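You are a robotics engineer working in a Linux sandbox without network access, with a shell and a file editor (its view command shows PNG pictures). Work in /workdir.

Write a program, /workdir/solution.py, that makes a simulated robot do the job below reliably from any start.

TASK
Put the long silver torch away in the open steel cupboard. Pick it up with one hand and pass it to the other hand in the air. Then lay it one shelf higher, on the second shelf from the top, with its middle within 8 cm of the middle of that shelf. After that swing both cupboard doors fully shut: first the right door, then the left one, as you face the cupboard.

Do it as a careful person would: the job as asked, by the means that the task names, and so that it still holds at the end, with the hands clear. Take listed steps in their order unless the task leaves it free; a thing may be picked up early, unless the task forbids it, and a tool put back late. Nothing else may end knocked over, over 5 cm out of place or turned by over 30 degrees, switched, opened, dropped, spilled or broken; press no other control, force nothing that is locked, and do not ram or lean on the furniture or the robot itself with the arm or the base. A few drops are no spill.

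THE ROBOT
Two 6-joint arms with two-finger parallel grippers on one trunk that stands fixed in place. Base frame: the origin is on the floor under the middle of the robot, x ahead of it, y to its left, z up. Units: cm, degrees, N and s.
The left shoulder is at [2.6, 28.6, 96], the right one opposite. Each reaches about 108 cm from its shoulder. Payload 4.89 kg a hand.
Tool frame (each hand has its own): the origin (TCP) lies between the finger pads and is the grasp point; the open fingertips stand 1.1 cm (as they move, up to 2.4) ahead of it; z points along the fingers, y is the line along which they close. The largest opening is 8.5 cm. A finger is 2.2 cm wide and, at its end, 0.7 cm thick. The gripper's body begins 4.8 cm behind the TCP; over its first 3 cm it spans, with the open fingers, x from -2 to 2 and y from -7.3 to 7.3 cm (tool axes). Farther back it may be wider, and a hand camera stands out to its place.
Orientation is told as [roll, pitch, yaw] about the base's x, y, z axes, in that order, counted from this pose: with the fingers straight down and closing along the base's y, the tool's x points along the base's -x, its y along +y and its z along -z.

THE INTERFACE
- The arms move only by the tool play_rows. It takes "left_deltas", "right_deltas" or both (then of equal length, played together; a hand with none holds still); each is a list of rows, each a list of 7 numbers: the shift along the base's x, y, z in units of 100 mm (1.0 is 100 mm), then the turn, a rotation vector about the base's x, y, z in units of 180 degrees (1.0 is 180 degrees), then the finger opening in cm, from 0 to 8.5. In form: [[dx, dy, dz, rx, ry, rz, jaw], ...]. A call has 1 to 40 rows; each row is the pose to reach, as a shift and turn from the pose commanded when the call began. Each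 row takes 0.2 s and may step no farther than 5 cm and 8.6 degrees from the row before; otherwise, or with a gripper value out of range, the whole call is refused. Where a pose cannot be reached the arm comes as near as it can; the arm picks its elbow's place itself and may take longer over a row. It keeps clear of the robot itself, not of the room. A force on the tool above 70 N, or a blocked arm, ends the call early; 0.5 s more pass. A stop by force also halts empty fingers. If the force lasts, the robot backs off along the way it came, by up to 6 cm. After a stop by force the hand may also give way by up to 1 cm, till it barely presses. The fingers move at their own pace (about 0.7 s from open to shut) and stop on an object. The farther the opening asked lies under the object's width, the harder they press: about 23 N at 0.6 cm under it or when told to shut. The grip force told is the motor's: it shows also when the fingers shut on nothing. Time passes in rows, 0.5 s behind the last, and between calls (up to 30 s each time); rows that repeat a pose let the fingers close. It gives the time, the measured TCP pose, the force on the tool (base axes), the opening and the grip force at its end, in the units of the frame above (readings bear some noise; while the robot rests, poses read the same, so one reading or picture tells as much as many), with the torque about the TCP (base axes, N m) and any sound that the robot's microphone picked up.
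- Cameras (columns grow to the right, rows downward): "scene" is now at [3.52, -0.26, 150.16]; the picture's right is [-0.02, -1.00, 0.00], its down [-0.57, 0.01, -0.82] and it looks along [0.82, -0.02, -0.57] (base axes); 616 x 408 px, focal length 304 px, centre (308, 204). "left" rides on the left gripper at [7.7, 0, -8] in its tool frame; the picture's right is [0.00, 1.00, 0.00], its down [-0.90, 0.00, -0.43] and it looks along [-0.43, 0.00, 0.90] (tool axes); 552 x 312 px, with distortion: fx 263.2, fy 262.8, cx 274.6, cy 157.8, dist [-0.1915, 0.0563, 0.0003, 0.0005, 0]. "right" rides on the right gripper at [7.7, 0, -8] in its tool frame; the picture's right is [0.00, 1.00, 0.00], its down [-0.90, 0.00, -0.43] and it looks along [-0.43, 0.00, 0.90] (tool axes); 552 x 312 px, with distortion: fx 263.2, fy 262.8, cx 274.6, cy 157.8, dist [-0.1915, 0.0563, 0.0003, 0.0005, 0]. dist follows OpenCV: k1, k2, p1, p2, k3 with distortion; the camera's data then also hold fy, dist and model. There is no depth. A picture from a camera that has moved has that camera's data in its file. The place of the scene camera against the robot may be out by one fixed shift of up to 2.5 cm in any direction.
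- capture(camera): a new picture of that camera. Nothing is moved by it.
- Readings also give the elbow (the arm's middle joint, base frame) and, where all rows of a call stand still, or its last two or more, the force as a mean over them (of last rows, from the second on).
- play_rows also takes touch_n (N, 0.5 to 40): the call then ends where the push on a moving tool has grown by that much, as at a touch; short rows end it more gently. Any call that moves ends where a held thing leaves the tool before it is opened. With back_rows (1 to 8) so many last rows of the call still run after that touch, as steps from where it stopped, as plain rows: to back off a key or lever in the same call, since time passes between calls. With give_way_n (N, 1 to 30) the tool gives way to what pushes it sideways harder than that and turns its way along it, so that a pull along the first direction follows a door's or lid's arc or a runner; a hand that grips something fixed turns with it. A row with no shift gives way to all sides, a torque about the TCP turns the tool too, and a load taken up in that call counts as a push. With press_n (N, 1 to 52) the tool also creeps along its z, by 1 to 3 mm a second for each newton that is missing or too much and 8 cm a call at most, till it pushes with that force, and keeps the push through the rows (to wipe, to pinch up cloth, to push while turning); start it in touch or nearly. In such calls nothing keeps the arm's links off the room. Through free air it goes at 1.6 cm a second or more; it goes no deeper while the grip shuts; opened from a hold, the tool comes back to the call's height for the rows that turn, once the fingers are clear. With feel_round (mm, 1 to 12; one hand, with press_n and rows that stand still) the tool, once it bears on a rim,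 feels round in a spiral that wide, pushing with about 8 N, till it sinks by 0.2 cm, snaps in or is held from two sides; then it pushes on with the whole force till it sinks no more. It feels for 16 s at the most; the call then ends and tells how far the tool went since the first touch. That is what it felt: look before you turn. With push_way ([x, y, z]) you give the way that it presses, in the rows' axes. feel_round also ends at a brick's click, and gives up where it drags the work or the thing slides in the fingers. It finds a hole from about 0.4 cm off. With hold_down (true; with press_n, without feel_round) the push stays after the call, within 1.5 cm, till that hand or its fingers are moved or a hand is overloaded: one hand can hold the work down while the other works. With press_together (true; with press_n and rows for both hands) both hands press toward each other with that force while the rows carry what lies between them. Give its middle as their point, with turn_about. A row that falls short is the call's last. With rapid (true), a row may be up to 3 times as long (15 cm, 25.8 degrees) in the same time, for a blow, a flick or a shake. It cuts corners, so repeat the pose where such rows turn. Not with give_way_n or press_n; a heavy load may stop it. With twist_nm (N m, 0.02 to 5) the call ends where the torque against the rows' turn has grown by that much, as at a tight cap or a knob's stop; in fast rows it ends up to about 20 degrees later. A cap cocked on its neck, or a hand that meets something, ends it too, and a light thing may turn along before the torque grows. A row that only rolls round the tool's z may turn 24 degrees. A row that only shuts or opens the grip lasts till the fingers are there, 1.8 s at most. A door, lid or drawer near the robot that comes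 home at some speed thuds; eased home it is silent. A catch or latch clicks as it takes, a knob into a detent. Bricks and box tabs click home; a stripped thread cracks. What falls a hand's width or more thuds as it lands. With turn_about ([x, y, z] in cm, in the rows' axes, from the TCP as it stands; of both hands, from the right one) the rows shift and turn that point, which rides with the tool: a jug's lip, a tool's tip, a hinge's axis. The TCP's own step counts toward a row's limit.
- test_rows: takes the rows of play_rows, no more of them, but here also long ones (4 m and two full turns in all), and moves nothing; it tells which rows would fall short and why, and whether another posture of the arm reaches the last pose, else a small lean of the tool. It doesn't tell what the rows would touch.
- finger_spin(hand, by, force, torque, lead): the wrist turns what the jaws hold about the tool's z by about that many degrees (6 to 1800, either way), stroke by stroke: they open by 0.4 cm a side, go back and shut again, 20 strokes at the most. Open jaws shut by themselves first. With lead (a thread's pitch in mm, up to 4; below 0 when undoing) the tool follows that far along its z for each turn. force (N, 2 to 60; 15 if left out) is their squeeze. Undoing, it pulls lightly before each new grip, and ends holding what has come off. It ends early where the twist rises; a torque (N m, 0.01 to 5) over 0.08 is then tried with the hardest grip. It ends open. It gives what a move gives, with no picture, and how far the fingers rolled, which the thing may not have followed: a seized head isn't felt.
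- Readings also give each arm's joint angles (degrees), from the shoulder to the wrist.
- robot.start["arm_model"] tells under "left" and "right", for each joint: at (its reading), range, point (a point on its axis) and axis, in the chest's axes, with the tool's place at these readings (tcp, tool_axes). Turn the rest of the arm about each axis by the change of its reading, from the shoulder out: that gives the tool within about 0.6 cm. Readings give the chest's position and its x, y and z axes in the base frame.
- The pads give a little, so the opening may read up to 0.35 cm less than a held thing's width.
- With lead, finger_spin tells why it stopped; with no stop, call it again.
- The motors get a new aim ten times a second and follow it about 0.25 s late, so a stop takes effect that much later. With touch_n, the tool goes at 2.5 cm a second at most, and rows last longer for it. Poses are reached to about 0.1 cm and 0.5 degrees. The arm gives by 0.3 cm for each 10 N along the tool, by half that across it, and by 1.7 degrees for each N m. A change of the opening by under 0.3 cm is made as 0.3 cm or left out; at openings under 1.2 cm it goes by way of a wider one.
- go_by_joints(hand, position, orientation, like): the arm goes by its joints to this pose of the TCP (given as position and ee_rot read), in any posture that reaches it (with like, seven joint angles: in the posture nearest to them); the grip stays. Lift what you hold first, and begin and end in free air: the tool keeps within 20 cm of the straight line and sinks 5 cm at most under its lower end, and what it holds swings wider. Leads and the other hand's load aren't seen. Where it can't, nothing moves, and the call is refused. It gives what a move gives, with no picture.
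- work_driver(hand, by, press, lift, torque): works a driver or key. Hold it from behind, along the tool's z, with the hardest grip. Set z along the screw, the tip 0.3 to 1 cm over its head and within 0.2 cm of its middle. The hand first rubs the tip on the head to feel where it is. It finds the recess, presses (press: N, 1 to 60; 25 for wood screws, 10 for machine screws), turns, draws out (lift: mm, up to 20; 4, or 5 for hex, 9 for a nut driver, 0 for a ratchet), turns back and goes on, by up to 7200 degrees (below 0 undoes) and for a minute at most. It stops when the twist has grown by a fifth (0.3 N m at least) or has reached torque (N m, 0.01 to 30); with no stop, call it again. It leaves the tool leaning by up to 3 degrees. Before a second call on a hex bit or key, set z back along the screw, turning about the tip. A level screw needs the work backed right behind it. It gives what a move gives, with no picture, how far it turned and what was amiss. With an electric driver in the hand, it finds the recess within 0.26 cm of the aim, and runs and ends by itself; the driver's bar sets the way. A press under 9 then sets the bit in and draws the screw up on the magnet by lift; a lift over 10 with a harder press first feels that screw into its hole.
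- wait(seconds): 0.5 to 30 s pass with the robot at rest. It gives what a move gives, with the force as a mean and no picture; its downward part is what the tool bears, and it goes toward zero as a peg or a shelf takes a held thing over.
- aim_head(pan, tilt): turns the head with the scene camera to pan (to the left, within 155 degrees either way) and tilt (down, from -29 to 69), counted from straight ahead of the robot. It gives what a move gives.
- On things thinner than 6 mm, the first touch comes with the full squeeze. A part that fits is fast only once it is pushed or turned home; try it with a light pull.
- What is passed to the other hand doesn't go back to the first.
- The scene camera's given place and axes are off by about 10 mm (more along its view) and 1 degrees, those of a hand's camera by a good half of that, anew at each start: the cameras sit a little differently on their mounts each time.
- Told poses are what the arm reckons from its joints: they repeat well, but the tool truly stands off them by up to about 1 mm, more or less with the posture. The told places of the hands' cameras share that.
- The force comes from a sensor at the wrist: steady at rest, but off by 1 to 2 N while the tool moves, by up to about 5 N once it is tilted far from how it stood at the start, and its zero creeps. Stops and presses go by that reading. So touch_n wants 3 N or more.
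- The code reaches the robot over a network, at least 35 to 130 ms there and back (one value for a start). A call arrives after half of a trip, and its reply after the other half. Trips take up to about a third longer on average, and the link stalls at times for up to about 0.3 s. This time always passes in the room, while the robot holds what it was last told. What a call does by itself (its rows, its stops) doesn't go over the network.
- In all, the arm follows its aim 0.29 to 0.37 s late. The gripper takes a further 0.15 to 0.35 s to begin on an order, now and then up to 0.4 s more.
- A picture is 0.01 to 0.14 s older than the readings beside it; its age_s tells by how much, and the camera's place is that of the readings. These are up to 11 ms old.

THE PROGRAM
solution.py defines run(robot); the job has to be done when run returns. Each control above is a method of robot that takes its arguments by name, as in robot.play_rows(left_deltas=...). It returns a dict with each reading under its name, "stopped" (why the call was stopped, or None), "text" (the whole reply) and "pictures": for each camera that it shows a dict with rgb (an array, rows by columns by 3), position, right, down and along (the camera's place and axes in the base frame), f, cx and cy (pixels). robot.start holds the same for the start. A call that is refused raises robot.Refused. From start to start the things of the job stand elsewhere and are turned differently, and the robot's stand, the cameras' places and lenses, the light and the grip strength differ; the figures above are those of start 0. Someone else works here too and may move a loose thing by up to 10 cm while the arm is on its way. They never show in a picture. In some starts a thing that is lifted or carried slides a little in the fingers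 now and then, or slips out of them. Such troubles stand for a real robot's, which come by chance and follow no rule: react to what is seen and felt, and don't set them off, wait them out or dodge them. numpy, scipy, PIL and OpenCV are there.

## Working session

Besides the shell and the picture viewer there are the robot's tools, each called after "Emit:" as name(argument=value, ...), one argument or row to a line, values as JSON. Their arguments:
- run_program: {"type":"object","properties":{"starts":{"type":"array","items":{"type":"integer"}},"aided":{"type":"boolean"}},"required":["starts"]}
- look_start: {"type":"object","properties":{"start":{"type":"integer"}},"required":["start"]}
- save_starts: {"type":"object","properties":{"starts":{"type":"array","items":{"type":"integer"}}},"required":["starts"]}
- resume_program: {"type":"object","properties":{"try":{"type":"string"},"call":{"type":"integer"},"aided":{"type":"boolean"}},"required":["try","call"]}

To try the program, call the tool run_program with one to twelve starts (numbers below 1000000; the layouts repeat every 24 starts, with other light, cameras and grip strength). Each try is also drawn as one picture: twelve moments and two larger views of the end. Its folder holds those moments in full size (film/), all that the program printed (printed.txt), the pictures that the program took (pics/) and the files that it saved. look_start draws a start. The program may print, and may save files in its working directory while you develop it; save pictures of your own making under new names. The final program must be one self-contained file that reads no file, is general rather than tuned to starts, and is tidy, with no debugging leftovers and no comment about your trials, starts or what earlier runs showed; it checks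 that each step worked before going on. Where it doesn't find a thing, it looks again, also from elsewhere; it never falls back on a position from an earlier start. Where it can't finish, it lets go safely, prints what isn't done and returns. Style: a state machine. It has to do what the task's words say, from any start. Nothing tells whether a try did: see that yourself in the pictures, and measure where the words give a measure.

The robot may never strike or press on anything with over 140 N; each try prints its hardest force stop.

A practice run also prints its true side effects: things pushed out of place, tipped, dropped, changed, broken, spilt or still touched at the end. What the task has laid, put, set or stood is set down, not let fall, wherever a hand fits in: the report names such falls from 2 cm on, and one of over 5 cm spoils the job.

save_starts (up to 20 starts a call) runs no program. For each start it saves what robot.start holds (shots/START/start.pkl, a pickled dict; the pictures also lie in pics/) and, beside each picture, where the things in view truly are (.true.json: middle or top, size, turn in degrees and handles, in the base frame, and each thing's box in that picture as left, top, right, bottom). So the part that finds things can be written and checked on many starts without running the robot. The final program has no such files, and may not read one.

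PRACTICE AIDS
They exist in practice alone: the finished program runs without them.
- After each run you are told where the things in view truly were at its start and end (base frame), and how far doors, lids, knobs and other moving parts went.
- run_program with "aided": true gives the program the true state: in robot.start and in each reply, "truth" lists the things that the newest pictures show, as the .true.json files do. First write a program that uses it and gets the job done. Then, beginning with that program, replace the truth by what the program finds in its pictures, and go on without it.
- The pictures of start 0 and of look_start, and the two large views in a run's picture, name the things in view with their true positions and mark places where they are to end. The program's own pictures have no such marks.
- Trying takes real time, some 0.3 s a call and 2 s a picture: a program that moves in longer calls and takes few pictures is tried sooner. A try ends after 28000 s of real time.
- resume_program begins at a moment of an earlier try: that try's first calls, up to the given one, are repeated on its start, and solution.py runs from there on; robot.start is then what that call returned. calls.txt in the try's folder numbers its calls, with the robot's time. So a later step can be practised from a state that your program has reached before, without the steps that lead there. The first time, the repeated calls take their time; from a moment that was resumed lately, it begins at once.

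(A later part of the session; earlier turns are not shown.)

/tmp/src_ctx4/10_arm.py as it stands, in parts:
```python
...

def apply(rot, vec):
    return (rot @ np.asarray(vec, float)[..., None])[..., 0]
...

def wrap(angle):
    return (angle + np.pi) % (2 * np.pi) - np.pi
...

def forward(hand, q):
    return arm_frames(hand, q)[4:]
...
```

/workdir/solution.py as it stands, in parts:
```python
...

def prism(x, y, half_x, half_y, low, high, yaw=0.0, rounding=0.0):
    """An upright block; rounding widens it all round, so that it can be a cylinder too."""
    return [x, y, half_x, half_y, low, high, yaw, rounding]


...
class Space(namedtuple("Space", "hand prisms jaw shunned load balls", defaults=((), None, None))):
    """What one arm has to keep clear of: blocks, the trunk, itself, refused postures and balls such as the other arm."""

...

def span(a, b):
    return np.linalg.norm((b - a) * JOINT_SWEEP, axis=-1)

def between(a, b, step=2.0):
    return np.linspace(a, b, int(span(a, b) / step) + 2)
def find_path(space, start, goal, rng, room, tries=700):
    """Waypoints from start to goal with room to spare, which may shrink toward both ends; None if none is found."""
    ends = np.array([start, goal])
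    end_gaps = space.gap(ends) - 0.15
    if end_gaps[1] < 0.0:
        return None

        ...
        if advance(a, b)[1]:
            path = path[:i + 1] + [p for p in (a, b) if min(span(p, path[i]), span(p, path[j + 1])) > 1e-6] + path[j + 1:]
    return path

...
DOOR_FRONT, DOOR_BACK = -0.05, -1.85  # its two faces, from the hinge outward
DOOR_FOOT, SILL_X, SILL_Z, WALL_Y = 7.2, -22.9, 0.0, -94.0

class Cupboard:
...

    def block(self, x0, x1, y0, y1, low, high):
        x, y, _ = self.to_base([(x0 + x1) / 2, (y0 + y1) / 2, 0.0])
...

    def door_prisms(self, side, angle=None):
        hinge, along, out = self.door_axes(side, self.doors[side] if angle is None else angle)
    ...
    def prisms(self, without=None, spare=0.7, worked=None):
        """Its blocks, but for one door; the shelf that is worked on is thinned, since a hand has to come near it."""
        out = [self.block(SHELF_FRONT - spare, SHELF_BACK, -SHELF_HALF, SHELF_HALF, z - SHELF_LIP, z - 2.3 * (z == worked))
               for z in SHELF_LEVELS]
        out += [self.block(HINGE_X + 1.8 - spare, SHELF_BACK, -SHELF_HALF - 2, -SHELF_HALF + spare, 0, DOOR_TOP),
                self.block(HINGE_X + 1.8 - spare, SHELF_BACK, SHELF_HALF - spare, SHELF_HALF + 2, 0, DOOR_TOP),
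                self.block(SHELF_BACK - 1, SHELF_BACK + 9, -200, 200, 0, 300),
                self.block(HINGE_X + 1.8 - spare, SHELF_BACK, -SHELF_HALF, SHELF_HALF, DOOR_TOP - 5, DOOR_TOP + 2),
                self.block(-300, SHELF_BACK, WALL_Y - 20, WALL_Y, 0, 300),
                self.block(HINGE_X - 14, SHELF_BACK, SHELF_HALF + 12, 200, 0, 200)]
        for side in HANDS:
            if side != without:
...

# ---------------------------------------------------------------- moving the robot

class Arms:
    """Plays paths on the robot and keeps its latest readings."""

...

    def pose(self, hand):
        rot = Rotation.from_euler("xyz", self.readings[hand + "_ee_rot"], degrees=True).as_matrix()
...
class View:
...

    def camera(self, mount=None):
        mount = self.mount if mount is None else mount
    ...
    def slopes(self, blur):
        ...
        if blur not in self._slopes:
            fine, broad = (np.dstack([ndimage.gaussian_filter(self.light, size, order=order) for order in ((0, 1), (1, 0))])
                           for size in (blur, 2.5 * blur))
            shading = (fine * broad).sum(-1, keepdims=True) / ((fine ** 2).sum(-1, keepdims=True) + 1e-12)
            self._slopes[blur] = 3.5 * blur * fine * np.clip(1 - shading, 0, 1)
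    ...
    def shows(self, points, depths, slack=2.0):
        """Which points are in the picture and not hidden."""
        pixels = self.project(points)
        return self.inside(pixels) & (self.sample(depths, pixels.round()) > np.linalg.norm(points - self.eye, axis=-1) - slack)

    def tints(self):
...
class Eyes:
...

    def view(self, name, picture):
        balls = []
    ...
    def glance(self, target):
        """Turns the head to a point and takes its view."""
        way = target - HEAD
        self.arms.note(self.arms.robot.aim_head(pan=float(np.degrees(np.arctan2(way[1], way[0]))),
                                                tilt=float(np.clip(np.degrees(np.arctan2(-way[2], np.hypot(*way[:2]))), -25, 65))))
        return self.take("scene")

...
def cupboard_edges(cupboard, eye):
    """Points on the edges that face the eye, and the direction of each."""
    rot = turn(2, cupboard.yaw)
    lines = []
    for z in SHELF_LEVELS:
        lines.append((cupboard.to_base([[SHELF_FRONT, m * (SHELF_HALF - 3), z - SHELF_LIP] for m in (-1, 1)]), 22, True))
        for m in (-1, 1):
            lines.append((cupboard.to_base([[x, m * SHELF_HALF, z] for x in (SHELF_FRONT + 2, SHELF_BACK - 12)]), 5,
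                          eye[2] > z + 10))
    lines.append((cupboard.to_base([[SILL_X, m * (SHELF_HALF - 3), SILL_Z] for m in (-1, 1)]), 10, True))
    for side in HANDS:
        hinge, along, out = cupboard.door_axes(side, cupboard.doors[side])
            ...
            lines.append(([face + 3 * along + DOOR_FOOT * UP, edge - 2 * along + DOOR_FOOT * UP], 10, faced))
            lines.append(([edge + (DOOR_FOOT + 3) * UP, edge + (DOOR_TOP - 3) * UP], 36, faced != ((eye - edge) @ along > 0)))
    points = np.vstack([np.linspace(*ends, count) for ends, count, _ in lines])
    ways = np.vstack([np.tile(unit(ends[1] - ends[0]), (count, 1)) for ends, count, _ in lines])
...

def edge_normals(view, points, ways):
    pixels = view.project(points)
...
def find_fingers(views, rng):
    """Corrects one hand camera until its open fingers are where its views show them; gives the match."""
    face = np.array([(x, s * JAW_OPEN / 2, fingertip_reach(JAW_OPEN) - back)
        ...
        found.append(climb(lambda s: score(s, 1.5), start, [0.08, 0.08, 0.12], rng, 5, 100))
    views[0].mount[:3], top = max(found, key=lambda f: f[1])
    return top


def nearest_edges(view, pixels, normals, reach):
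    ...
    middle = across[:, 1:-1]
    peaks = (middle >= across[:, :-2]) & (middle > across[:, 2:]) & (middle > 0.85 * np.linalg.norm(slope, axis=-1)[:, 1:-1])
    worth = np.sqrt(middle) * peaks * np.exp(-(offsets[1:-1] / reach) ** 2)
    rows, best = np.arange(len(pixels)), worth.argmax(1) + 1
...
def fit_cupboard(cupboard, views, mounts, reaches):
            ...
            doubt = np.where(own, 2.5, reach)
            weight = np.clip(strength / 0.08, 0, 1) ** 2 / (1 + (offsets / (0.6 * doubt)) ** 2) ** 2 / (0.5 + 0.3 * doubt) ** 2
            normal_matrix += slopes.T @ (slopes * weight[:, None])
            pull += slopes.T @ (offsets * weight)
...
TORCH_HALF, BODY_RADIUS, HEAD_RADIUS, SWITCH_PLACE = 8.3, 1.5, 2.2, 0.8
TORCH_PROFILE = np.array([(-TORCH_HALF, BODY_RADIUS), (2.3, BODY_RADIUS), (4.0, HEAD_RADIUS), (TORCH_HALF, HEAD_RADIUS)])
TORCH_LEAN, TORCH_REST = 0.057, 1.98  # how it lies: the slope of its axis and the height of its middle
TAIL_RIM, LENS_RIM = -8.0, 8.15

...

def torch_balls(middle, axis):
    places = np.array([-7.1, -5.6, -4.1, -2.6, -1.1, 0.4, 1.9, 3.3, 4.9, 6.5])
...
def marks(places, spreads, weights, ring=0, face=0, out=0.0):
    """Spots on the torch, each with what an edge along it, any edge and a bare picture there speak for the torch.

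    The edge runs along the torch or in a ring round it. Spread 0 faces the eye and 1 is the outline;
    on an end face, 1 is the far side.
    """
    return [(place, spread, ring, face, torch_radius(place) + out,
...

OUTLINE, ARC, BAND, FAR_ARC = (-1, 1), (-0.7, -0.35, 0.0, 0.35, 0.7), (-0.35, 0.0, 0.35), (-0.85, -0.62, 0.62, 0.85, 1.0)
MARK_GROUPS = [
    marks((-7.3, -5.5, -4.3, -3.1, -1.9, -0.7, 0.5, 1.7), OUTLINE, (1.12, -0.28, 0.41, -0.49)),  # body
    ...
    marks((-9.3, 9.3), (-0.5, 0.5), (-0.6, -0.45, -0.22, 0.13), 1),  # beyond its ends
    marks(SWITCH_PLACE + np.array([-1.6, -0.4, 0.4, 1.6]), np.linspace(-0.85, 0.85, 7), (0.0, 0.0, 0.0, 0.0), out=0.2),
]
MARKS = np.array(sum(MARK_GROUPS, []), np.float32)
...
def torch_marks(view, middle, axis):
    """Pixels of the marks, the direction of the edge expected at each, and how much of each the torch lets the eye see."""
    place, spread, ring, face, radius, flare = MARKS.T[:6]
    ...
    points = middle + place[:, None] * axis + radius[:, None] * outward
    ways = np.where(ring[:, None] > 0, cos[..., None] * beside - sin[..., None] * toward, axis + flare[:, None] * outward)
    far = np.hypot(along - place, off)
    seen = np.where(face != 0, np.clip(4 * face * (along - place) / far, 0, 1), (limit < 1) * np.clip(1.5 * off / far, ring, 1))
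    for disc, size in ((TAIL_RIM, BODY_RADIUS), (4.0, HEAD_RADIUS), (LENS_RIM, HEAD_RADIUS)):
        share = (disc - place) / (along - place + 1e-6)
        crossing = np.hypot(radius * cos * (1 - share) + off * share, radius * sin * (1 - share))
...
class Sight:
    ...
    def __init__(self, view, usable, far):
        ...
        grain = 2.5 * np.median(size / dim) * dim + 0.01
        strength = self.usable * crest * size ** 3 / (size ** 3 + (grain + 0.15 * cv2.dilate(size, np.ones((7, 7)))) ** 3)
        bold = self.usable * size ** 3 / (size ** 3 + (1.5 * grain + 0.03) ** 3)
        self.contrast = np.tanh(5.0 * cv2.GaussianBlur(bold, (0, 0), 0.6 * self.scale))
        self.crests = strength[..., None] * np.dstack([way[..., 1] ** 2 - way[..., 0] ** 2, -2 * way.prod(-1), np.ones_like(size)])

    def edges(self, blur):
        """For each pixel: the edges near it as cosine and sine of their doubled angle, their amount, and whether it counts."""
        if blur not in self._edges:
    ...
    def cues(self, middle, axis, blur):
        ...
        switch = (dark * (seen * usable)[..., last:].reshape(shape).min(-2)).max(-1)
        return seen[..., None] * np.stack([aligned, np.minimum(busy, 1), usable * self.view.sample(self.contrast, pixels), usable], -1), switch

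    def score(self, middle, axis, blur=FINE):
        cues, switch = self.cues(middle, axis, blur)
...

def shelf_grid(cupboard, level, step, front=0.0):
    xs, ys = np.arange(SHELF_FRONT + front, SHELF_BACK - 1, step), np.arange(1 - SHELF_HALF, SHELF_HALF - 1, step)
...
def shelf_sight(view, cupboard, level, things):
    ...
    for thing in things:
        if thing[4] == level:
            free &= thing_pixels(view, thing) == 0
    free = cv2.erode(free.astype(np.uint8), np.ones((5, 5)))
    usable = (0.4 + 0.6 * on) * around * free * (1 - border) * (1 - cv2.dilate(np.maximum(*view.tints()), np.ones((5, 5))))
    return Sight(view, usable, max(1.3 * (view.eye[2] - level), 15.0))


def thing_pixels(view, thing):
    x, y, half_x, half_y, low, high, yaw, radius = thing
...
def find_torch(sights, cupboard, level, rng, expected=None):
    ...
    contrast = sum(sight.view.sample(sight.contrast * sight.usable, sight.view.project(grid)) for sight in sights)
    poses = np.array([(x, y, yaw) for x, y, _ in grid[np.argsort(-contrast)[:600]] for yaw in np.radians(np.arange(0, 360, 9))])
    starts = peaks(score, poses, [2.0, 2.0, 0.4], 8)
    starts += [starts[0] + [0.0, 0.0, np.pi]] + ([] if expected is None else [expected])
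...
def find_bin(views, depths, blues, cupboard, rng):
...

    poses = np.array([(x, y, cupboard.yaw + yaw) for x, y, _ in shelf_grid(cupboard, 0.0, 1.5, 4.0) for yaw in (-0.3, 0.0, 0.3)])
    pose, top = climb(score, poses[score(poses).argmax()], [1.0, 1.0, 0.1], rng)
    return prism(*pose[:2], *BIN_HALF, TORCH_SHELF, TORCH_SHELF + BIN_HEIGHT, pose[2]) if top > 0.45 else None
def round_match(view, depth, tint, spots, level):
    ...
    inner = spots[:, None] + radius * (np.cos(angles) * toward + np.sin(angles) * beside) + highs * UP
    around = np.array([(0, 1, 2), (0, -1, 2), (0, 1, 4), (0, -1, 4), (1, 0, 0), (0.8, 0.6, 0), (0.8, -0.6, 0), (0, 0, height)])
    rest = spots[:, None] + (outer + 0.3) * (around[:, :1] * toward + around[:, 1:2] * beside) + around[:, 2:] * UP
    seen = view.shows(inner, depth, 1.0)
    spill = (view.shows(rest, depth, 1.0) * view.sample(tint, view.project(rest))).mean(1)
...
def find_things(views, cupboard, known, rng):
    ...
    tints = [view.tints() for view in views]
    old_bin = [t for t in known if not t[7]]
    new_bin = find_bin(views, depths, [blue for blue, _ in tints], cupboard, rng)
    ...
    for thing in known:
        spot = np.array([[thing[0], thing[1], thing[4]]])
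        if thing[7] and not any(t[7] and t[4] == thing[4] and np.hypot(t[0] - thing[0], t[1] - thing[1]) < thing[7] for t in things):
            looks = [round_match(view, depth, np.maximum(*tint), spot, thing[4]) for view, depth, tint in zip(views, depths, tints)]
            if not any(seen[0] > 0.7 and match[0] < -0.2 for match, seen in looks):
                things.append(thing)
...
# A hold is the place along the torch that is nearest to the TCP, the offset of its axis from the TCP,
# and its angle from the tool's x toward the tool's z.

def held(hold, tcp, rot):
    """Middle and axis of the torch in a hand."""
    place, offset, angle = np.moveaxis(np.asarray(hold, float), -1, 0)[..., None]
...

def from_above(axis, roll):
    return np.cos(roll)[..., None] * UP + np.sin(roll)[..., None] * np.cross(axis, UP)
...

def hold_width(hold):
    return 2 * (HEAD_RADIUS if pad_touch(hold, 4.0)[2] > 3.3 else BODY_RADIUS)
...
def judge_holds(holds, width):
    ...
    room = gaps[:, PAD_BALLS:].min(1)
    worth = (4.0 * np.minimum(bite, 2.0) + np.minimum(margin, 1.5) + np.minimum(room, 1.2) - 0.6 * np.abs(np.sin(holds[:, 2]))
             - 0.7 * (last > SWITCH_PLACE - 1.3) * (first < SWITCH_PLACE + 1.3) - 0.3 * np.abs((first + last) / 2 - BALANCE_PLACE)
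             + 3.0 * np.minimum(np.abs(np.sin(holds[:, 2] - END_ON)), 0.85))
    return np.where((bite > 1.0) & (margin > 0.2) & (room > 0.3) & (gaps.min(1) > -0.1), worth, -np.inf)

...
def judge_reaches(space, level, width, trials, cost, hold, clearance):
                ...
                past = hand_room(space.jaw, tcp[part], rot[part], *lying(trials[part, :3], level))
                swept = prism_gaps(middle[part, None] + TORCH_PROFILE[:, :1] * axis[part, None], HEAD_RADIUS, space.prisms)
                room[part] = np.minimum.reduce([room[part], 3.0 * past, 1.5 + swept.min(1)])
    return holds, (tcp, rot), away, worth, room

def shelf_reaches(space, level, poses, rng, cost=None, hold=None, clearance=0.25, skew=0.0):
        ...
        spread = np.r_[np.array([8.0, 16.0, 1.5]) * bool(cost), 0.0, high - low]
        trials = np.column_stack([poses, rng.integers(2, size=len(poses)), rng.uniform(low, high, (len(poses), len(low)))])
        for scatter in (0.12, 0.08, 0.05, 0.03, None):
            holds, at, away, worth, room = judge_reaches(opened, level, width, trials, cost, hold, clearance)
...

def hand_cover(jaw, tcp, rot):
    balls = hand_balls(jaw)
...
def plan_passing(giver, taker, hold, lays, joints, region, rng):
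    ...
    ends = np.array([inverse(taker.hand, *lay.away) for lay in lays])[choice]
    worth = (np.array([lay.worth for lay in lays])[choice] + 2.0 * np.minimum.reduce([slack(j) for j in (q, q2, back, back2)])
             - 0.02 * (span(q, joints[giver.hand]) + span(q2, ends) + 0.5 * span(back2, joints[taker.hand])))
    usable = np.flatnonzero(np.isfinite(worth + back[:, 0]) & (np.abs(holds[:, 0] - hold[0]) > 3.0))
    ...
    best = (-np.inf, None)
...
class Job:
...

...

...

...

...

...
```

```bash
cd /workdir && cp /tmp/58_old.py src/58_torch.py && python - <<'EOF'
p='src/90_task.py'; s=open(p).read()
old=s[s.index("    def search(self):"):s.index("    def measure(self):")]
new='''    def search(self):
        """Looks for the torch; if no look shows it clearly, goes on with the likeliest place, for a closer look."""
        best = None
        for find in self.finds():
            best = find if best is None or find.score > best.score else best
            if best.score > TORCH_SEEN:
                break
        if best is None or best.score < TORCH_GLIMPSED:
            raise Halt("the torch is on neither shelf")
        _, self.pose, self.level, self.sights = best
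        return self.measure

'''
s=s.replace(old,new)
s=s.replace('''    def see_torch(self):''','''    def finds(self):
        """The likeliest torch after each look: from in front of its shelf, from other places, on the other shelf."""
        levels = self.level, TORCH_SHELF + GOAL_SHELF - self.level
        for hand, level in product((self.hand, OTHER[self.hand]), levels):
            self.rest(OTHER[hand])
            sights = []
            for across in (0.0, 18.0 * SIDE[hand], -18.0 * SIDE[hand]):
                view = self.watch(hand, level, across)
                if view:
                    sights = sights + [shelf_sight(view, self.cupboard, level, self.things)]
                    pose, score = find_torch(sights, self.cupboard, level, self.rng)
                    yield Find(score, pose, level, sights)

    def see_torch(self):''')
s=s.replace('''MOST_VISITS = 12
''','''MOST_VISITS = 12
Find = namedtuple("Find", "score pose level sights")
''')
open(p,'w').write(s)
p='src/58_torch.py'; s=open(p).read()
s=s.replace("TORCH_SEEN = 4.5  # the least score of a torch that is there","TORCH_SEEN, TORCH_GLIMPSED = 4.5, 1.5  # the least score of a torch that is surely there, and of one that may be")
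open(p,'w').write(s)
EOF
./build.sh; python - <<'EOF'
import ast,re,collections
src=open('/workdir/solution.py').read(); t=ast.parse(src)
names=collections.Counter(re.findall(r'[A-Za-z_]\w*',src))
print('once:',[n for n in names if names[n]==1 and any(isinstance(x,(ast.FunctionDef,ast.ClassDef)) and x.name==n or isinstance(x,ast.Name) and x.id==n and isinstance(x.ctx,ast.Store) or isinstance(x,ast.arg) and x.arg==n for x in ast.walk(t))])
for f in ast.walk(t):
    if isinstance(f,ast.FunctionDef):
        st={x.id for x in ast.walk(f) if isinstance(x,ast.Name) and isinstance(x.ctx,ast.Store)}|{a.arg for a in f.args.args}
        ld={x.id for x in ast.walk(f) if isinstance(x,ast.Name) and isinstance(x.ctx,ast.Load)}
        if st-ld-{'_','self'}: print(f.name,st-ld-{'_','self'})
L=src.split('\n'); print(len(L),'lines; >120:',sum(len(l)>120 for l in L))
for i,l in enumerate(L):
    if len(l)>120: print(i+1,len(l),l.strip()[:60])
print('no doc:',[f.name for f in ast.walk(t) if isinstance(f,(ast.FunctionDef,ast.ClassDef)) and not ast.get_docstring(f)])
EOF
which black yapf autopep8 pyflakes flake8 ruff
```

```text
once: ['run']
cupboard_edges {'rot'}
1825 lines; >120: 38
187 121 """What one arm has to keep clear of: blocks, the trunk, its
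291 122 path = path[:i + 1] + [p for p in (a, b) if min(span(p, path
336 123 out = [self.block(SHELF_FRONT - spare, SHELF_BACK, -SHELF_HA
497 124 fine, broad = (np.dstack([ndimage.gaussian_filter(self.light
534 127 return self.inside(pixels) & (self.sample(depths, pixels.rou
567 131 tilt=float(np.clip(np.degrees(np.arctan2(-way[2], np.hypot(*
588 121 lines.append((cupboard.to_base([[SHELF_FRONT, m * (SHELF_HAL
599 126 lines.append(([edge + (DOOR_FOOT + 3) * UP, edge + (DOOR_TOP
685 125 peaks = (middle >= across[:, :-2]) & (middle > across[:, 2:]
732 127 weight = np.clip(strength / 0.08, 0, 1) ** 2 / (1 + (offsets
772 121 TORCH_PROFILE = np.array([(-TORCH_HALF, BODY_RADIUS), (2.3, 
804 121 OUTLINE, ARC, BAND, FAR_ARC = (-1, 1), (-0.7, -0.35, 0.0, 0.
829 123 """Pixels of the marks, the direction of the edge expected a
843 122 ways = np.where(ring[:, None] > 0, cos[..., None] * beside -
845 128 seen = np.where(face != 0, np.clip(4 * face * (along - place
868 122 strength = self.usable * crest * size ** 3 / (size ** 3 + (g
871 131 self.crests = strength[..., None] * np.dstack([way[..., 1] *
874 127 """For each pixel: the edges near it as cosine and sine of t
890 143 return seen[..., None] * np.stack([aligned, np.minimum(busy,
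939 123 usable = (0.4 + 0.6 * on) * around * free * (1 - border) * (
968 128 poses = np.array([(x, y, yaw) for x, y, _ in grid[np.argsort
992 129 poses = np.array([(x, y, cupboard.yaw + yaw) for x, y, _ in 
1004 127 around = np.array([(0, 1, 2), (0, -1, 2), (0, 1, 4), (0, -1,
1034 133 if thing[7] and not any(t[7] and t[4] == thing[4] and np.hyp
1035 132 looks = [round_match(view, depth, np.maximum(*tint), spot, t
1134 126 worth = (4.0 * np.minimum(bite, 2.0) + np.minimum(margin, 1.
1135 130 - 0.7 * (last > SWITCH_PLACE - 1.3) * (first < SWITCH_PLACE 
1194 123 swept = prism_gaps(middle[part, None] + TORCH_PROFILE[:, :1]
1212 123 trials = np.column_stack([poses, rng.integers(2, size=len(po
1253 126 worth = (np.array([lay.worth for lay in lays])[choice] + 2.0
1259 122 apart = ball_gap(*hand_cover(giver.jaw, tcp[usable], rot[usa
1267 136 (mine, radii), (theirs, other_radii) = body_balls(giver.hand
1268 129 apart = min(ball_gap(mine[0], radii, theirs, other_radii).mi
1451 127 touch = self.arms.line(hand, tcp, rot, 0.3, touch_n=6.0) or 
1476 125 first, near, beyond = start + face * 1.5 / style[0], target 
1569 122 spots = self.cupboard.to_base(self.rng.uniform([SHELF_FRONT 
1571 127 return shelf_reaches(self.bare_space(hand, worked=level), le
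1597 121 self.surveys = [self.eyes.view(name, self.arms.robot.start["
no doc: ['unit', 'apply', 'wrap', 'arm_root', 'forward', 'span', 'between', 'edge_normals', 'torch_radius', 'torch_balls', 'shelf_grid', 'thing_pixels', 'from_above', 'hold_width', 'hand_cover', 'run', '_gap', 'free', 'advance', 'grow', 'branch', '__init__', 'to_base', 'from_base', 'block', 'door_prisms', '__init__', 'note', 'pose', 'joints', 'width', 'wait', '__init__', 'camera', 'eye', 'inside', '__init__', 'view', 'take', 'score', 'model', 'match', '__init__', 'score', 'score', 'score', 'score', '__init__', 'undone', 'load', 'rest', 'off_goal', 'pick_reaches', 'goal_reaches', 'find_passing', 'taking_pose', 'poses', 'cost', 'cost', 'score']which: no black in (/usr/local/sbin:/usr/local/bin:/usr/sbin:/usr/bin:/sbin:/bin)
which: no yapf in (/usr/local/sbin:/usr/local/bin:/usr/sbin:/usr/bin:/sbin:/bin)
which: no autopep8 in (/usr/local/sbin:/usr/local/bin:/usr/sbin:/usr/bin:/sbin:/bin)
which: no pyflakes in (/usr/local/sbin:/usr/local/bin:/usr/sbin:/usr/bin:/sbin:/bin)
which: no flake8 in (/usr/local/sbin:/usr/local/bin:/usr/sbin:/usr/bin:/sbin:/bin)
which: no ruff in (/usr/local/sbin:/usr/local/bin:/usr/sbin:/usr/bin:/sbin:/bin)
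```

```bash
cd /workdir && grep -h "   swing" runs/01[4-7]_*/log.txt | awk '{print $4,$5}' | sort | uniq -c | sort -k3 -n | tr '\n' ';'; echo; grep -h SOUND runs/01[4-7]_*/log.txt | sed 's/[0-9.]\+/N/g' | sort | uniq -c; grep -h "   cupboard" runs/01[67]_*/log.txt | awk 'NF>8' | cut -c1-60 | head -20
```

```text
     19 True 0.06;      5 True 0.07;      8 True 0.08;      5 True 0.09;      6 True 0.1;      3 True 0.11;      2 True 0.12;      1 True 0.13;      2 True 0.25;      2 True 0.33;      1 True 0.34;      4 True 0.35;      1 True 104.9;      2 True 104.94;
     58       SOUND heard: click
   cupboard 103.51 -4.89 [-0.14 99.09 99.56] [[-1, 27], [9, 
   cupboard 98.57 30.16 [  0.15 100.2   99.18] [[0, 27], [-1
   cupboard 98.52 5.21 [  0.27 101.11  98.88] [[-1, 26], [-1
   cupboard 98.47 10.2 [ -0.07  99.64 100.37] [[-1, 26], [-1
   cupboard 98.47 10.2 [ -0.07  99.64 100.37] [[-1, 26], [-1
   cupboard 93.44 0.31 [  0.05 100.06  99.73] [[-1, 27], [-1
   cupboard 103.52 -4.84 [ -0.    98.88 100.48] [[0, 27], [-
   cupboard 98.6 -0.07 [-0.03 99.84 99.7 ] [[-1, 27], [-10, 
   cupboard 98.62 -0.18 [ 0.02 99.86 99.72] [[0, 27], [-10, 
   cupboard 98.62 -0.18 [ 0.02 99.86 99.72] [[0, 27], [-10, 
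   cupboard 98.53 -0.02 [ -0.05 100.    99.45] [[-1, 26], [-
   cupboard 98.63 0.09 [-0.06 99.8  99.23] [[0, 28], [-10, -
   cupboard 98.63 0.09 [-0.06 99.8  99.23] [[0, 28], [-10, -
   cupboard 98.47 -5.11 [  0.01 100.66  98.84] [[0, 27], [-1
   cupboard 98.55 -0.05 [-0.08 99.94 99.7 ] [[-1, 26], [-4, 
   cupboard 98.55 -0.05 [-0.08 99.94 99.7 ] [[-1, 26], [-4, 
   cupboard 103.52 4.81 [-0.03 99.51 98.89] [[-1, 27], [5, -
   cupboard 98.48 0.13 [ 0.01 99.82 99.38] [[-1, 26], [-3, -
   cupboard 98.44 -0.03 [-0.02 99.88 99.38] [[-1, 26], [-3, 
   cupboard 98.44 -0.03 [-0.02 99.88 99.38] [[-1, 26], [-3, 
```

```bash
cd /workdir && cat > /tmp/tidy.py <<'EOF'
import re
def edit(name, pairs):
    p = f'/workdir/src/{name}.py'; s = open(p).read()
    for old, new in pairs:
        assert s.count(old) == 1, (name, s.count(old), old)
        s = s.replace(old, new)
    open(p, 'w').write(s)
def doc(head, text):
    indent = ' ' * (len(head) - len(head.lstrip()) + 4)
    return head + '\n', f'{head}\n{indent}"""{text}"""\n'

open('/workdir/src/00_head.py', 'w').write('''"""Puts the torch away one shelf higher, passing it from hand to hand, and shuts the cupboard's doors.

The job is a state machine (class Job, at the end):

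    survey -> search -> measure -> choose -> approach -> pick -> offer -> take_over -> lay -> review -> measure
           -> shut_door (right) -> shut_door (left) -> withdraw

    widen, relay     if only the hand that has to lay the torch can reach it, that hand first brings it forward
    park             sets the torch down for a new grip if the present one leads nowhere
    recover, resume  go on after a slip or a blocked move
    give_up          sets down what is held and takes the hands clear

Before it come models of the arms, the cupboard and the torch, their fits to the pictures, and the planners.
Lengths are in cm, angles in radians, places in the robot's base frame.
"""

import re
from collections import Counter, namedtuple
from itertools import product

import cv2
import numpy as np
from scipy import ndimage
from scipy.spatial.transform import Rotation
''')

edit('10_arm', [
    doc('def apply(rot, vec):', 'Turns vectors by rotation matrices, one by one.'),
    doc('def wrap(angle):', 'The same angle between -pi and pi.'),
    doc('def forward(hand, q):', "The TCP and the tool's axes for joint angles."),
])

edit('20_body', [
    ('''def prism(x, y, half_x, half_y, low, high, yaw=0.0, rounding=0.0):
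    """An upright block; rounding widens it all round, so that it can be a cylinder too."""
    return [x, y, half_x, half_y, low, high, yaw, rounding]
''', '''class Prism(namedtuple("Prism", "x y half_x half_y low high yaw rounding", defaults=(0.0, 0.0))):
    """An upright block; rounding widens it all round, so that it can be a cylinder too."""
'''),
    ('"""What one arm has to keep clear of: blocks, the trunk, itself, refused postures and balls such as the other arm."""',
     '"""What one arm has to keep clear of: blocks, the trunk, itself, refused postures and balls (the other arm)."""'),
    doc('def span(a, b):', 'About how many cm the arm sweeps from one posture to another.'),
    doc('def between(a, b, step=2.0):', 'Postures on the straight way in joint space.'),
    ('''            path = path[:i + 1] + [p for p in (a, b) if min(span(p, path[i]), span(p, path[j + 1])) > 1e-6] + path[j + 1:]
''', '''            shortcut = [p for p in (a, b) if min(span(p, path[i]), span(p, path[j + 1])) > 1e-6]
            path = path[:i + 1] + shortcut + path[j + 1:]
'''),
    ('''    """Waypoints from start to goal with room to spare, which may shrink toward both ends; None if none is found."""
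''', '''    """Waypoints from start to goal with room to spare, which may shrink toward both ends; None if none is found.

    Two random trees grow from the ends until they meet; then the path is shortened.
    """
'''),
])

edit('30_cupboard', [
    ('DOOR_FOOT, SILL_X, SILL_Z, WALL_Y = 7.2, -22.9, 0.0, -94.0', 'DOOR_FOOT, SILL_X, WALL_Y = 7.2, -22.9, -94.0'),
    doc('    def block(self, x0, x1, y0, y1, low, high):', "A block between these bounds in the cupboard's frame."),
    doc('    def door_prisms(self, side, angle=None):', "A door's leaf and handle, as it stands or at this angle."),
    ('''        out = [self.block(SHELF_FRONT - spare, SHELF_BACK, -SHELF_HALF, SHELF_HALF, z - SHELF_LIP, z - 2.3 * (z == worked))
               for z in SHELF_LEVELS]
        out += [self.block(HINGE_X + 1.8 - spare, SHELF_BACK, -SHELF_HALF - 2, -SHELF_HALF + spare, 0, DOOR_TOP),
                self.block(HINGE_X + 1.8 - spare, SHELF_BACK, SHELF_HALF - spare, SHELF_HALF + 2, 0, DOOR_TOP),
                self.block(SHELF_BACK - 1, SHELF_BACK + 9, -200, 200, 0, 300),
                self.block(HINGE_X + 1.8 - spare, SHELF_BACK, -SHELF_HALF, SHELF_HALF, DOOR_TOP - 5, DOOR_TOP + 2),
                self.block(-300, SHELF_BACK, WALL_Y - 20, WALL_Y, 0, 300),
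                self.block(HINGE_X - 14, SHELF_BACK, SHELF_HALF + 12, 200, 0, 200)]
''', '''        front, half = HINGE_X + 1.8 - spare, SHELF_HALF
        out = [self.block(SHELF_FRONT - spare, SHELF_BACK, -half, half, z - SHELF_LIP, z - 2.3 * (z == worked))
               for z in SHELF_LEVELS]
        out += [self.block(front, SHELF_BACK, -half - 2, -half + spare, 0, DOOR_TOP),  # right side
                self.block(front, SHELF_BACK, half - spare, half + 2, 0, DOOR_TOP),  # left side
                self.block(SHELF_BACK - 1, SHELF_BACK + 9, -200, 200, 0, 300),  # back
                self.block(front, SHELF_BACK, -half, half, DOOR_TOP - 5, DOOR_TOP + 2),  # top
                self.block(-300, SHELF_BACK, WALL_Y - 20, WALL_Y, 0, 300),  # wall on the right
                self.block(HINGE_X - 14, SHELF_BACK, half + 12, 200, 0, 200)]  # furniture on the left
'''),
])

edit('40_motion', [
    ('moving the robot\n\nclass', 'moving the robot\n\n\nclass'),
    doc('    def pose(self, hand):', "The TCP and the tool's axes."),
])

edit('50_view', [
    doc('    def camera(self, mount=None):', "The camera's corrected place and axes."),
    ('''            fine, broad = (np.dstack([ndimage.gaussian_filter(self.light, size, order=order) for order in ((0, 1), (1, 0))])
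                           for size in (blur, 2.5 * blur))
''', '''            fine, broad = (np.dstack([ndimage.gaussian_filter(self.light, size, order) for order in ((0, 1), (1, 0))])
                           for size in (blur, 2.5 * blur))
'''),
    ('''        pixels = self.project(points)
        return self.inside(pixels) & (self.sample(depths, pixels.round()) > np.linalg.norm(points - self.eye, axis=-1) - slack)
''', '''        pixels, far = self.project(points), np.linalg.norm(points - self.eye, axis=-1)
        return self.inside(pixels) & (self.sample(depths, pixels.round()) > far - slack)
'''),
    doc('    def view(self, name, picture):', 'The view of a picture, with the arms as they stand now.'),
    ('''        way = target - HEAD
        self.arms.note(self.arms.robot.aim_head(pan=float(np.degrees(np.arctan2(way[1], way[0]))),
                                                tilt=float(np.clip(np.degrees(np.arctan2(-way[2], np.hypot(*way[:2]))), -25, 65))))
''', '''        x, y, z = target - HEAD
        pan, tilt = np.degrees([np.arctan2(y, x), np.arctan2(-z, np.hypot(x, y))])
        self.arms.note(self.arms.robot.aim_head(pan=float(pan), tilt=float(np.clip(tilt, -25, 65))))
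'''),
])

edit('55_fit', [
    ('''    """Points on the edges that face the eye, and the direction of each."""
    rot = turn(2, cupboard.yaw)
    lines = []
    for z in SHELF_LEVELS:
        lines.append((cupboard.to_base([[SHELF_FRONT, m * (SHELF_HALF - 3), z - SHELF_LIP] for m in (-1, 1)]), 22, True))
        for m in (-1, 1):
            lines.append((cupboard.to_base([[x, m * SHELF_HALF, z] for x in (SHELF_FRONT + 2, SHELF_BACK - 12)]), 5,
                          eye[2] > z + 10))
    lines.append((cupboard.to_base([[SILL_X, m * (SHELF_HALF - 3), SILL_Z] for m in (-1, 1)]), 10, True))
''', '''    """Points on the edges of the shelves and doors, the direction of each, and whether it faces the eye."""
    lines, across = [], (3 - SHELF_HALF, SHELF_HALF - 3)
    for z in SHELF_LEVELS:
        lines.append((cupboard.to_base([[SHELF_FRONT, y, z - SHELF_LIP] for y in across]), 22, True))
        for m in (-1, 1):
            ends = cupboard.to_base([[x, m * SHELF_HALF, z] for x in (SHELF_FRONT + 2, SHELF_BACK - 12)])
            lines.append((ends, 5, eye[2] > z + 10))
    lines.append((cupboard.to_base([[SILL_X, y, 0.0] for y in across]), 10, True))
'''),
    ('''            lines.append(([edge + (DOOR_FOOT + 3) * UP, edge + (DOOR_TOP - 3) * UP], 36, faced != ((eye - edge) @ along > 0)))
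''', '''            outline = faced != ((eye - edge) @ along > 0)
            lines.append(([edge + (DOOR_FOOT + 3) * UP, edge + (DOOR_TOP - 3) * UP], 36, outline))
'''),
    doc('def edge_normals(view, points, ways):', 'Pixels of points on edges, and the normal of each edge in the picture.'),
    ('''    peaks = (middle >= across[:, :-2]) & (middle > across[:, 2:]) & (middle > 0.85 * np.linalg.norm(slope, axis=-1)[:, 1:-1])
    worth = np.sqrt(middle) * peaks * np.exp''', '''    square_on = middle > 0.85 * np.linalg.norm(slope, axis=-1)[:, 1:-1]
    crests = (middle >= across[:, :-2]) & (middle > across[:, 2:]) & square_on
    worth = np.sqrt(middle) * crests * np.exp'''),
    ('''            weight = np.clip(strength / 0.08, 0, 1) ** 2 / (1 + (offsets / (0.6 * doubt)) ** 2) ** 2 / (0.5 + 0.3 * doubt) ** 2
''', '''            weight = (np.clip(strength / 0.08, 0, 1) / (1 + (offsets / (0.6 * doubt)) ** 2) / (0.5 + 0.3 * doubt)) ** 2
'''),
    ('''where its views show them; gives the match."""''', '''where its views show them."""'''),
    ('''    views[0].mount[:3], top = max(found, key=lambda f: f[1])
    return top
''', '''    views[0].mount[:3] = max(found, key=lambda f: f[1])[0]
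'''),
])

edit('58_torch', [
    ('''TORCH_PROFILE = np.array([(-TORCH_HALF, BODY_RADIUS), (2.3, BODY_RADIUS), (4.0, HEAD_RADIUS), (TORCH_HALF, HEAD_RADIUS)])
''', '''TORCH_PROFILE = np.array([(-TORCH_HALF, BODY_RADIUS), (2.3, BODY_RADIUS),
                          (4.0, HEAD_RADIUS), (TORCH_HALF, HEAD_RADIUS)])
'''),
    doc('def torch_balls(middle, axis):', 'Balls (x, y, z, radius) that cover the torch.'),
    ('''    """Spots on the torch, each with what an edge along it, any edge and a bare picture there speak for the torch.

    The edge runs along the torch or in a ring round it. Spread 0 faces the eye and 1 is the outline;
    on an end face, 1 is the far side.
''', '''    """Spots on the torch at which an edge is expected, along the torch or in a ring round it.

    Spread 0 faces the eye and 1 is the outline; on an end face, 1 is the far side. The weights tell how much
    such an edge, any edge, contrast nearby and the mere sight of the spot speak for the torch.
'''),
    ('''OUTLINE, ARC, BAND, FAR_ARC = (-1, 1), (-0.7, -0.35, 0.0, 0.35, 0.7), (-0.35, 0.0, 0.35), (-0.85, -0.62, 0.62, 0.85, 1.0)
''', '''OUTLINE, BAND = (-1, 1), (-0.35, 0.0, 0.35)
ARC, FAR_ARC = (-0.7, -0.35, 0.0, 0.35, 0.7), (-0.85, -0.62, 0.62, 0.85, 1.0)
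'''),
    ('''    marks(SWITCH_PLACE + np.array([-1.6, -0.4, 0.4, 1.6]), np.linspace(-0.85, 0.85, 7), (0.0, 0.0, 0.0, 0.0), out=0.2),
''', '''    marks(SWITCH_PLACE + np.array([-1.6, -0.4, 0.4, 1.6]), np.linspace(-0.85, 0.85, 7), (0.0,) * 4, out=0.2),  # switch
'''),
    ('"""Pixels of the marks, the direction of the edge expected at each, and how much of each the torch lets the eye see."""',
     '"""Pixels of the marks, the direction of the edge expected at each, and how well the eye can see it."""'),
    ('''    ways = np.where(ring[:, None] > 0, cos[..., None] * beside - sin[..., None] * toward, axis + flare[:, None] * outward)
''', '''    around = cos[..., None] * beside - sin[..., None] * toward
    ways = np.where(ring[:, None] > 0, around, axis + flare[:, None] * outward)
'''),
    ('''    seen = np.where(face != 0, np.clip(4 * face * (along - place) / far, 0, 1), (limit < 1) * np.clip(1.5 * off / far, ring, 1))
''', '''    seen = np.where(face != 0, np.clip(4 * face * (along - place) / far, 0, 1),
                    (limit < 1) * np.clip(1.5 * off / far, ring, 1))
'''),
    ('''        strength = self.usable * crest * size ** 3 / (size ** 3 + (grain + 0.15 * cv2.dilate(size, np.ones((7, 7)))) ** 3)
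''', '''        faint = grain + 0.15 * cv2.dilate(size, np.ones((7, 7)))
        strength = self.usable * crest * size ** 3 / (size ** 3 + faint ** 3)
'''),
    ('''        self.crests = strength[..., None] * np.dstack([way[..., 1] ** 2 - way[..., 0] ** 2, -2 * way.prod(-1), np.ones_like(size)])
''', '''        doubled = np.dstack([way[..., 1] ** 2 - way[..., 0] ** 2, -2 * way.prod(-1), np.ones_like(size)])
        self.crests = strength[..., None] * doubled
'''),
    ('"""For each pixel: the edges near it as cosine and sine of their doubled angle, their amount, and whether it counts."""',
     '"""For each pixel: cosine and sine of the doubled angle of the edges near it, their amount, its usability."""'),
    ('''        return seen[..., None] * np.stack([aligned, np.minimum(busy, 1), usable * self.view.sample(self.contrast, pixels), usable], -1), switch
''', '''        contrast = usable * self.view.sample(self.contrast, pixels)
        return seen[..., None] * np.stack([aligned, np.minimum(busy, 1), contrast, usable], -1), switch
'''),
    doc('    def score(self, middle, axis, blur=FINE):', 'How much the view speaks for a torch in each of these poses.'),
])

edit('60_things', [
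    doc('def shelf_grid(cupboard, level, step, front=0.0):', 'Evenly spaced points over a shelf.'),
    ('if thing[4] == level:', 'if thing.low == level:'),
    ('''    usable = (0.4 + 0.6 * on) * around * free * (1 - border) * (1 - cv2.dilate(np.maximum(*view.tints()), np.ones((5, 5))))
''', '''    coloured = cv2.dilate(np.maximum(*view.tints()), np.ones((5, 5)))
    usable = (0.4 + 0.6 * on) * around * free * (1 - border) * (1 - coloured)
'''),
    doc('def thing_pixels(view, thing):', 'A mask of the pixels that a thing covers.'),
    ('''    poses = np.array([(x, y, yaw) for x, y, _ in grid[np.argsort(-contrast)[:600]] for yaw in np.radians(np.arange(0, 360, 9))])
''', '''    spots, yaws = grid[np.argsort(-contrast)[:600]], np.radians(np.arange(0, 360, 9))
    poses = np.array([(x, y, yaw) for x, y, _ in spots for yaw in yaws])
'''),
    ('''    poses = np.array([(x, y, cupboard.yaw + yaw) for x, y, _ in shelf_grid(cupboard, 0.0, 1.5, 4.0) for yaw in (-0.3, 0.0, 0.3)])
''', '''    spots = shelf_grid(cupboard, TORCH_SHELF, 1.5, 4.0)
    poses = np.array([(x, y, cupboard.yaw + yaw) for x, y, _ in spots for yaw in (-0.3, 0.0, 0.3)])
'''),
    ('''    around = np.array([(0, 1, 2), (0, -1, 2), (0, 1, 4), (0, -1, 4), (1, 0, 0), (0.8, 0.6, 0), (0.8, -0.6, 0), (0, 0, height)])
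''', '''    around = np.array([(0, 1, 2), (0, -1, 2), (0, 1, 4), (0, -1, 4),
                       (1, 0, 0), (0.8, 0.6, 0), (0.8, -0.6, 0), (0, 0, height)])
'''),
    ('old_bin = [t for t in known if not t[7]]', 'old_bin = [thing for thing in known if not thing.rounding]'),
    ('''        spot = np.array([[thing[0], thing[1], thing[4]]])
        if thing[7] and not any(t[7] and t[4] == thing[4] and np.hypot(t[0] - thing[0], t[1] - thing[1]) < thing[7] for t in things):
            looks = [round_match(view, depth, np.maximum(*tint), spot, thing[4]) for view, depth, tint in zip(views, depths, tints)]
''', '''        found_again = any(np.hypot(new.x - thing.x, new.y - thing.y) < thing.rounding
                          for new in things if new.rounding and new.low == thing.low)
        if thing.rounding and not found_again:
            spot = np.array([[thing.x, thing.y, thing.low]])
            looks = [round_match(view, depth, np.maximum(*tint), spot, thing.low)
                     for view, depth, tint in zip(views, depths, tints)]
'''),
])

edit('70_holds', [
    ('toward the tool\'s z.\n\ndef held', 'toward the tool\'s z.\n\n\ndef held'),
    doc('def from_above(axis, roll):', 'The side of a lying torch that is rolled so far from straight above.'),
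])

edit('75_plans', [
    doc('def hold_width(hold):', "The torch's width where the pads touch it."),
    ('''    worth = (4.0 * np.minimum(bite, 2.0) + np.minimum(margin, 1.5) + np.minimum(room, 1.2) - 0.6 * np.abs(np.sin(holds[:, 2]))
             - 0.7 * (last > SWITCH_PLACE - 1.3) * (first < SWITCH_PLACE + 1.3) - 0.3 * np.abs((first + last) / 2 - BALANCE_PLACE)
             + 3.0 * np.minimum(np.abs(np.sin(holds[:, 2] - END_ON)), 0.85))
''', '''    by_switch = (last > SWITCH_PLACE - 1.3) & (first < SWITCH_PLACE + 1.3)
    lever = np.abs((first + last) / 2 - BALANCE_PLACE)
    shown = np.minimum(np.abs(np.sin(holds[:, 2] - END_ON)), 0.85)
    worth = (4.0 * np.minimum(bite, 2.0) + np.minimum(margin, 1.5) + np.minimum(room, 1.2) + 3.0 * shown
             - 0.6 * np.abs(np.sin(holds[:, 2])) - 0.7 * by_switch - 0.3 * lever)
'''),
    ('''                swept = prism_gaps(middle[part, None] + TORCH_PROFILE[:, :1] * axis[part, None], HEAD_RADIUS, space.prisms)
                room[part] = np.minimum.reduce([room[part], 3.0 * past, 1.5 + swept.min(1)])
''', '''                points = middle[part, None] + TORCH_PROFILE[:, :1] * axis[part, None]
                swept = prism_gaps(points, HEAD_RADIUS, space.prisms).min(1)
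                room[part] = np.minimum.reduce([room[part], 3.0 * past, 1.5 + swept])
'''),
    ('''        trials = np.column_stack([poses, rng.integers(2, size=len(poses)), rng.uniform(low, high, (len(poses), len(low)))])
''', '''        flips = rng.integers(2, size=len(poses))
        trials = np.column_stack([poses, flips, rng.uniform(low, high, (len(poses), len(low)))])
'''),
    doc('def hand_cover(jaw, tcp, rot):', 'Centres and radii of the balls that cover a hand in these poses.'),
    ('''    worth = (np.array([lay.worth for lay in lays])[choice] + 2.0 * np.minimum.reduce([slack(j) for j in (q, q2, back, back2)])
             - 0.02 * (span(q, joints[giver.hand]) + span(q2, ends) + 0.5 * span(back2, joints[taker.hand])))
''', '''    ease = np.minimum.reduce([slack(posture) for posture in (q, q2, back, back2)])
    ways = span(q, joints[giver.hand]) + span(q2, ends) + 0.5 * span(back2, joints[taker.hand])
    worth = np.array([lay.worth for lay in lays])[choice] + 2.0 * ease - 0.02 * ways
'''),
    ('''    apart = ball_gap(*hand_cover(giver.jaw, tcp[usable], rot[usable]), *hand_cover(taker.jaw, tcp2[usable], rot2[usable]))
''', '''    apart = ball_gap(*hand_cover(giver.jaw, tcp[usable], rot[usable]),
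                     *hand_cover(taker.jaw, tcp2[usable], rot2[usable]))
'''),
    ('''            (mine, radii), (theirs, other_radii) = body_balls(giver.hand, leaving, giver.jaw), body_balls(taker.hand, coming, taker.jaw)
            apart = min(ball_gap(mine[0], radii, theirs, other_radii).min(), ball_gap(mine, radii, theirs[0], other_radii).min())
''', '''            mine, radii = body_balls(giver.hand, leaving, giver.jaw)
            theirs, other_radii = body_balls(taker.hand, coming, taker.jaw)
            apart = min(ball_gap(mine[0], radii, theirs, other_radii).min(),
                        ball_gap(mine, radii, theirs[0], other_radii).min())
'''),
])

edit('90_task', [
    doc('    def undone(self):', 'The steps that have not been done.'),
    doc('    def load(self, hand):', "Balls that cover what a hand holds, in its tool's axes."),
    doc('    def rest(self, hand):', "Takes an arm out of the way."),
    ('''        touch = self.arms.line(hand, tcp, rot, 0.3, touch_n=6.0) or self.arms.line(hand, tcp - 2.5 * UP, rot, 0.2, touch_n=6.0)
''', '''        touch = (self.arms.line(hand, tcp, rot, 0.3, touch_n=6.0)
                 or self.arms.line(hand, tcp - 2.5 * UP, rot, 0.2, touch_n=6.0))
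'''),
    ('''        first, near, beyond = start + face * 1.5 / style[0], target + face * np.radians(4.0), target - face * np.radians(3.0)
''', '''        first = start + face * 1.5 / style[0]
        near, beyond = target + face * np.radians(4.0), target - face * np.radians(3.0)
'''),
    doc('    def off_goal(self, poses):', "How far a lying torch is from the middle of the shelves."),
    doc('    def pick_reaches(self, hand, skew):', "Ways for a hand to be at the torch where it lies."),
    doc('    def goal_reaches(self, hand, hold=None):', "Ways for a hand to be at a torch that lies where it belongs."),
    ('''        spots = self.cupboard.to_base(self.rng.uniform([SHELF_FRONT + 2, -35, 0], [SHELF_FRONT + 14, 35, 0], (150000, 3)))
''', '''        strip = [SHELF_FRONT + 2, -35, 0], [SHELF_FRONT + 14, 35, 0]
        spots = self.cupboard.to_base(self.rng.uniform(*strip, (150000, 3)))
'''),
    ('''        return shelf_reaches(self.bare_space(hand, worked=level), level, poses[np.isfinite(cost(poses))], self.rng, cost, hold)
''', '''        poses = poses[np.isfinite(cost(poses))]
        return shelf_reaches(self.bare_space(hand, worked=level), level, poses, self.rng, cost, hold)
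'''),
    doc('    def find_passing(self, giver, taker):', "A way to pass the torch on between the robot and the cupboard, or None."),
    doc('    def taking_pose(self, back=0.0):', "The other hand's pose at the held torch, or so far back from it."),
    ('''            self.surveys = [self.eyes.view(name, self.arms.robot.start["pictures"][name]) for name in ("scene",) + HANDS]
''', '''            pictures = self.arms.robot.start["pictures"]
            self.surveys = [self.eyes.view(name, pictures[name]) for name in ("scene",) + HANDS]
'''),
    ('"""Goes down with an eye on the torch, grips it and lifts it."""', '"""Goes down with an eye on the torch, grips it, lifts it and sees how it sits in the fingers."""'),
    doc('def run(robot):', "Does the job, or stops safely and prints what is not done."),
])
import glob
for p in glob.glob('/workdir/src/*.py'):
    s = open(p).read(); s = re.sub(r'(?<![\w.])prism\(', 'Prism(', s)
    if s.startswith('\n# ----') and not p.endswith('10_arm.py'): s = '\n' + s
    open(p, 'w').write(s)
EOF
cp -r src /tmp/src_pre_tidy && python /tmp/tidy.py && ./build.sh && awk 'length>120{print FILENAME": "FNR": "length}' solution.py; python - <<'EOF'
import re
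p='/workdir/tools/d.py'; s=open(p).read()
if 'Prism' not in s:
    s=s.replace("    if isinstance(v,list): return","    if isinstance(v,list) and len(v)==8 and all(np.isscalar(x) for x in v): return Prism(*v)\n    if isinstance(v,list): return"); open(p,'w').write(s)
EOF
grep -n -B3 -A3 "^# -----" solution.py | sed -n 1,200p | grep -c "" ; python - <<'EOF'
L=open('/workdir/solution.py').read().split('\n')
for i,l in enumerate(L):
    if l.startswith('# -----'):
        b=0
        while L[i-1-b]=='': b+=1
        j=i+1
        while L[j].startswith('#'): j+=1
        a=0
        while L[j+a]=='': a+=1
        print(i+1,b,a,l[66:],'|',L[i-1-b][:30],'|',L[j+a][:30])
EOF
```

```text
95
25 0 1  geometry | from scipy.spatial.transform i | UP = np.array([0.0, 0.0, 1.0])
70 2 1  the arms |     return (angle + np.pi) % ( | HANDS = ("left", "right")
234 2 1  paths in joint space |         return np.minimum(out, | JOINT_SWEEP = np.array([90.0, 
318 2 1  the cupboard |     return path | TORCH_SHELF, GOAL_SHELF, TOP_S
377 2 2  moving the robot |         return out | class Arms:
471 2 1  pictures |         self.note(self.robot.p | HEAD = np.array([0.0, 0.0, 150
604 2 1  finding the cupboard |         return self.take("scen | MOUNT_SPREAD = {"scene": np.ar
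804 2 1  the torch in a picture |     return cupboard if found > | # The torch from its tail to i
961 2 1  finding the things on the shelves |     return max((climb(score, s | BIN_HALF, BIN_HEIGHT = np.arra
1096 2 2  holds on the torch |     return things | def held(hold, tcp, rot):
1167 2 1  planning |     return settle(score, start | Reach = namedtuple("Reach", "w
1417 2 1  the job |     return [q[usable[i]] for i | GOAL_AIM, GOAL_TOLERANCE = 5.5
```

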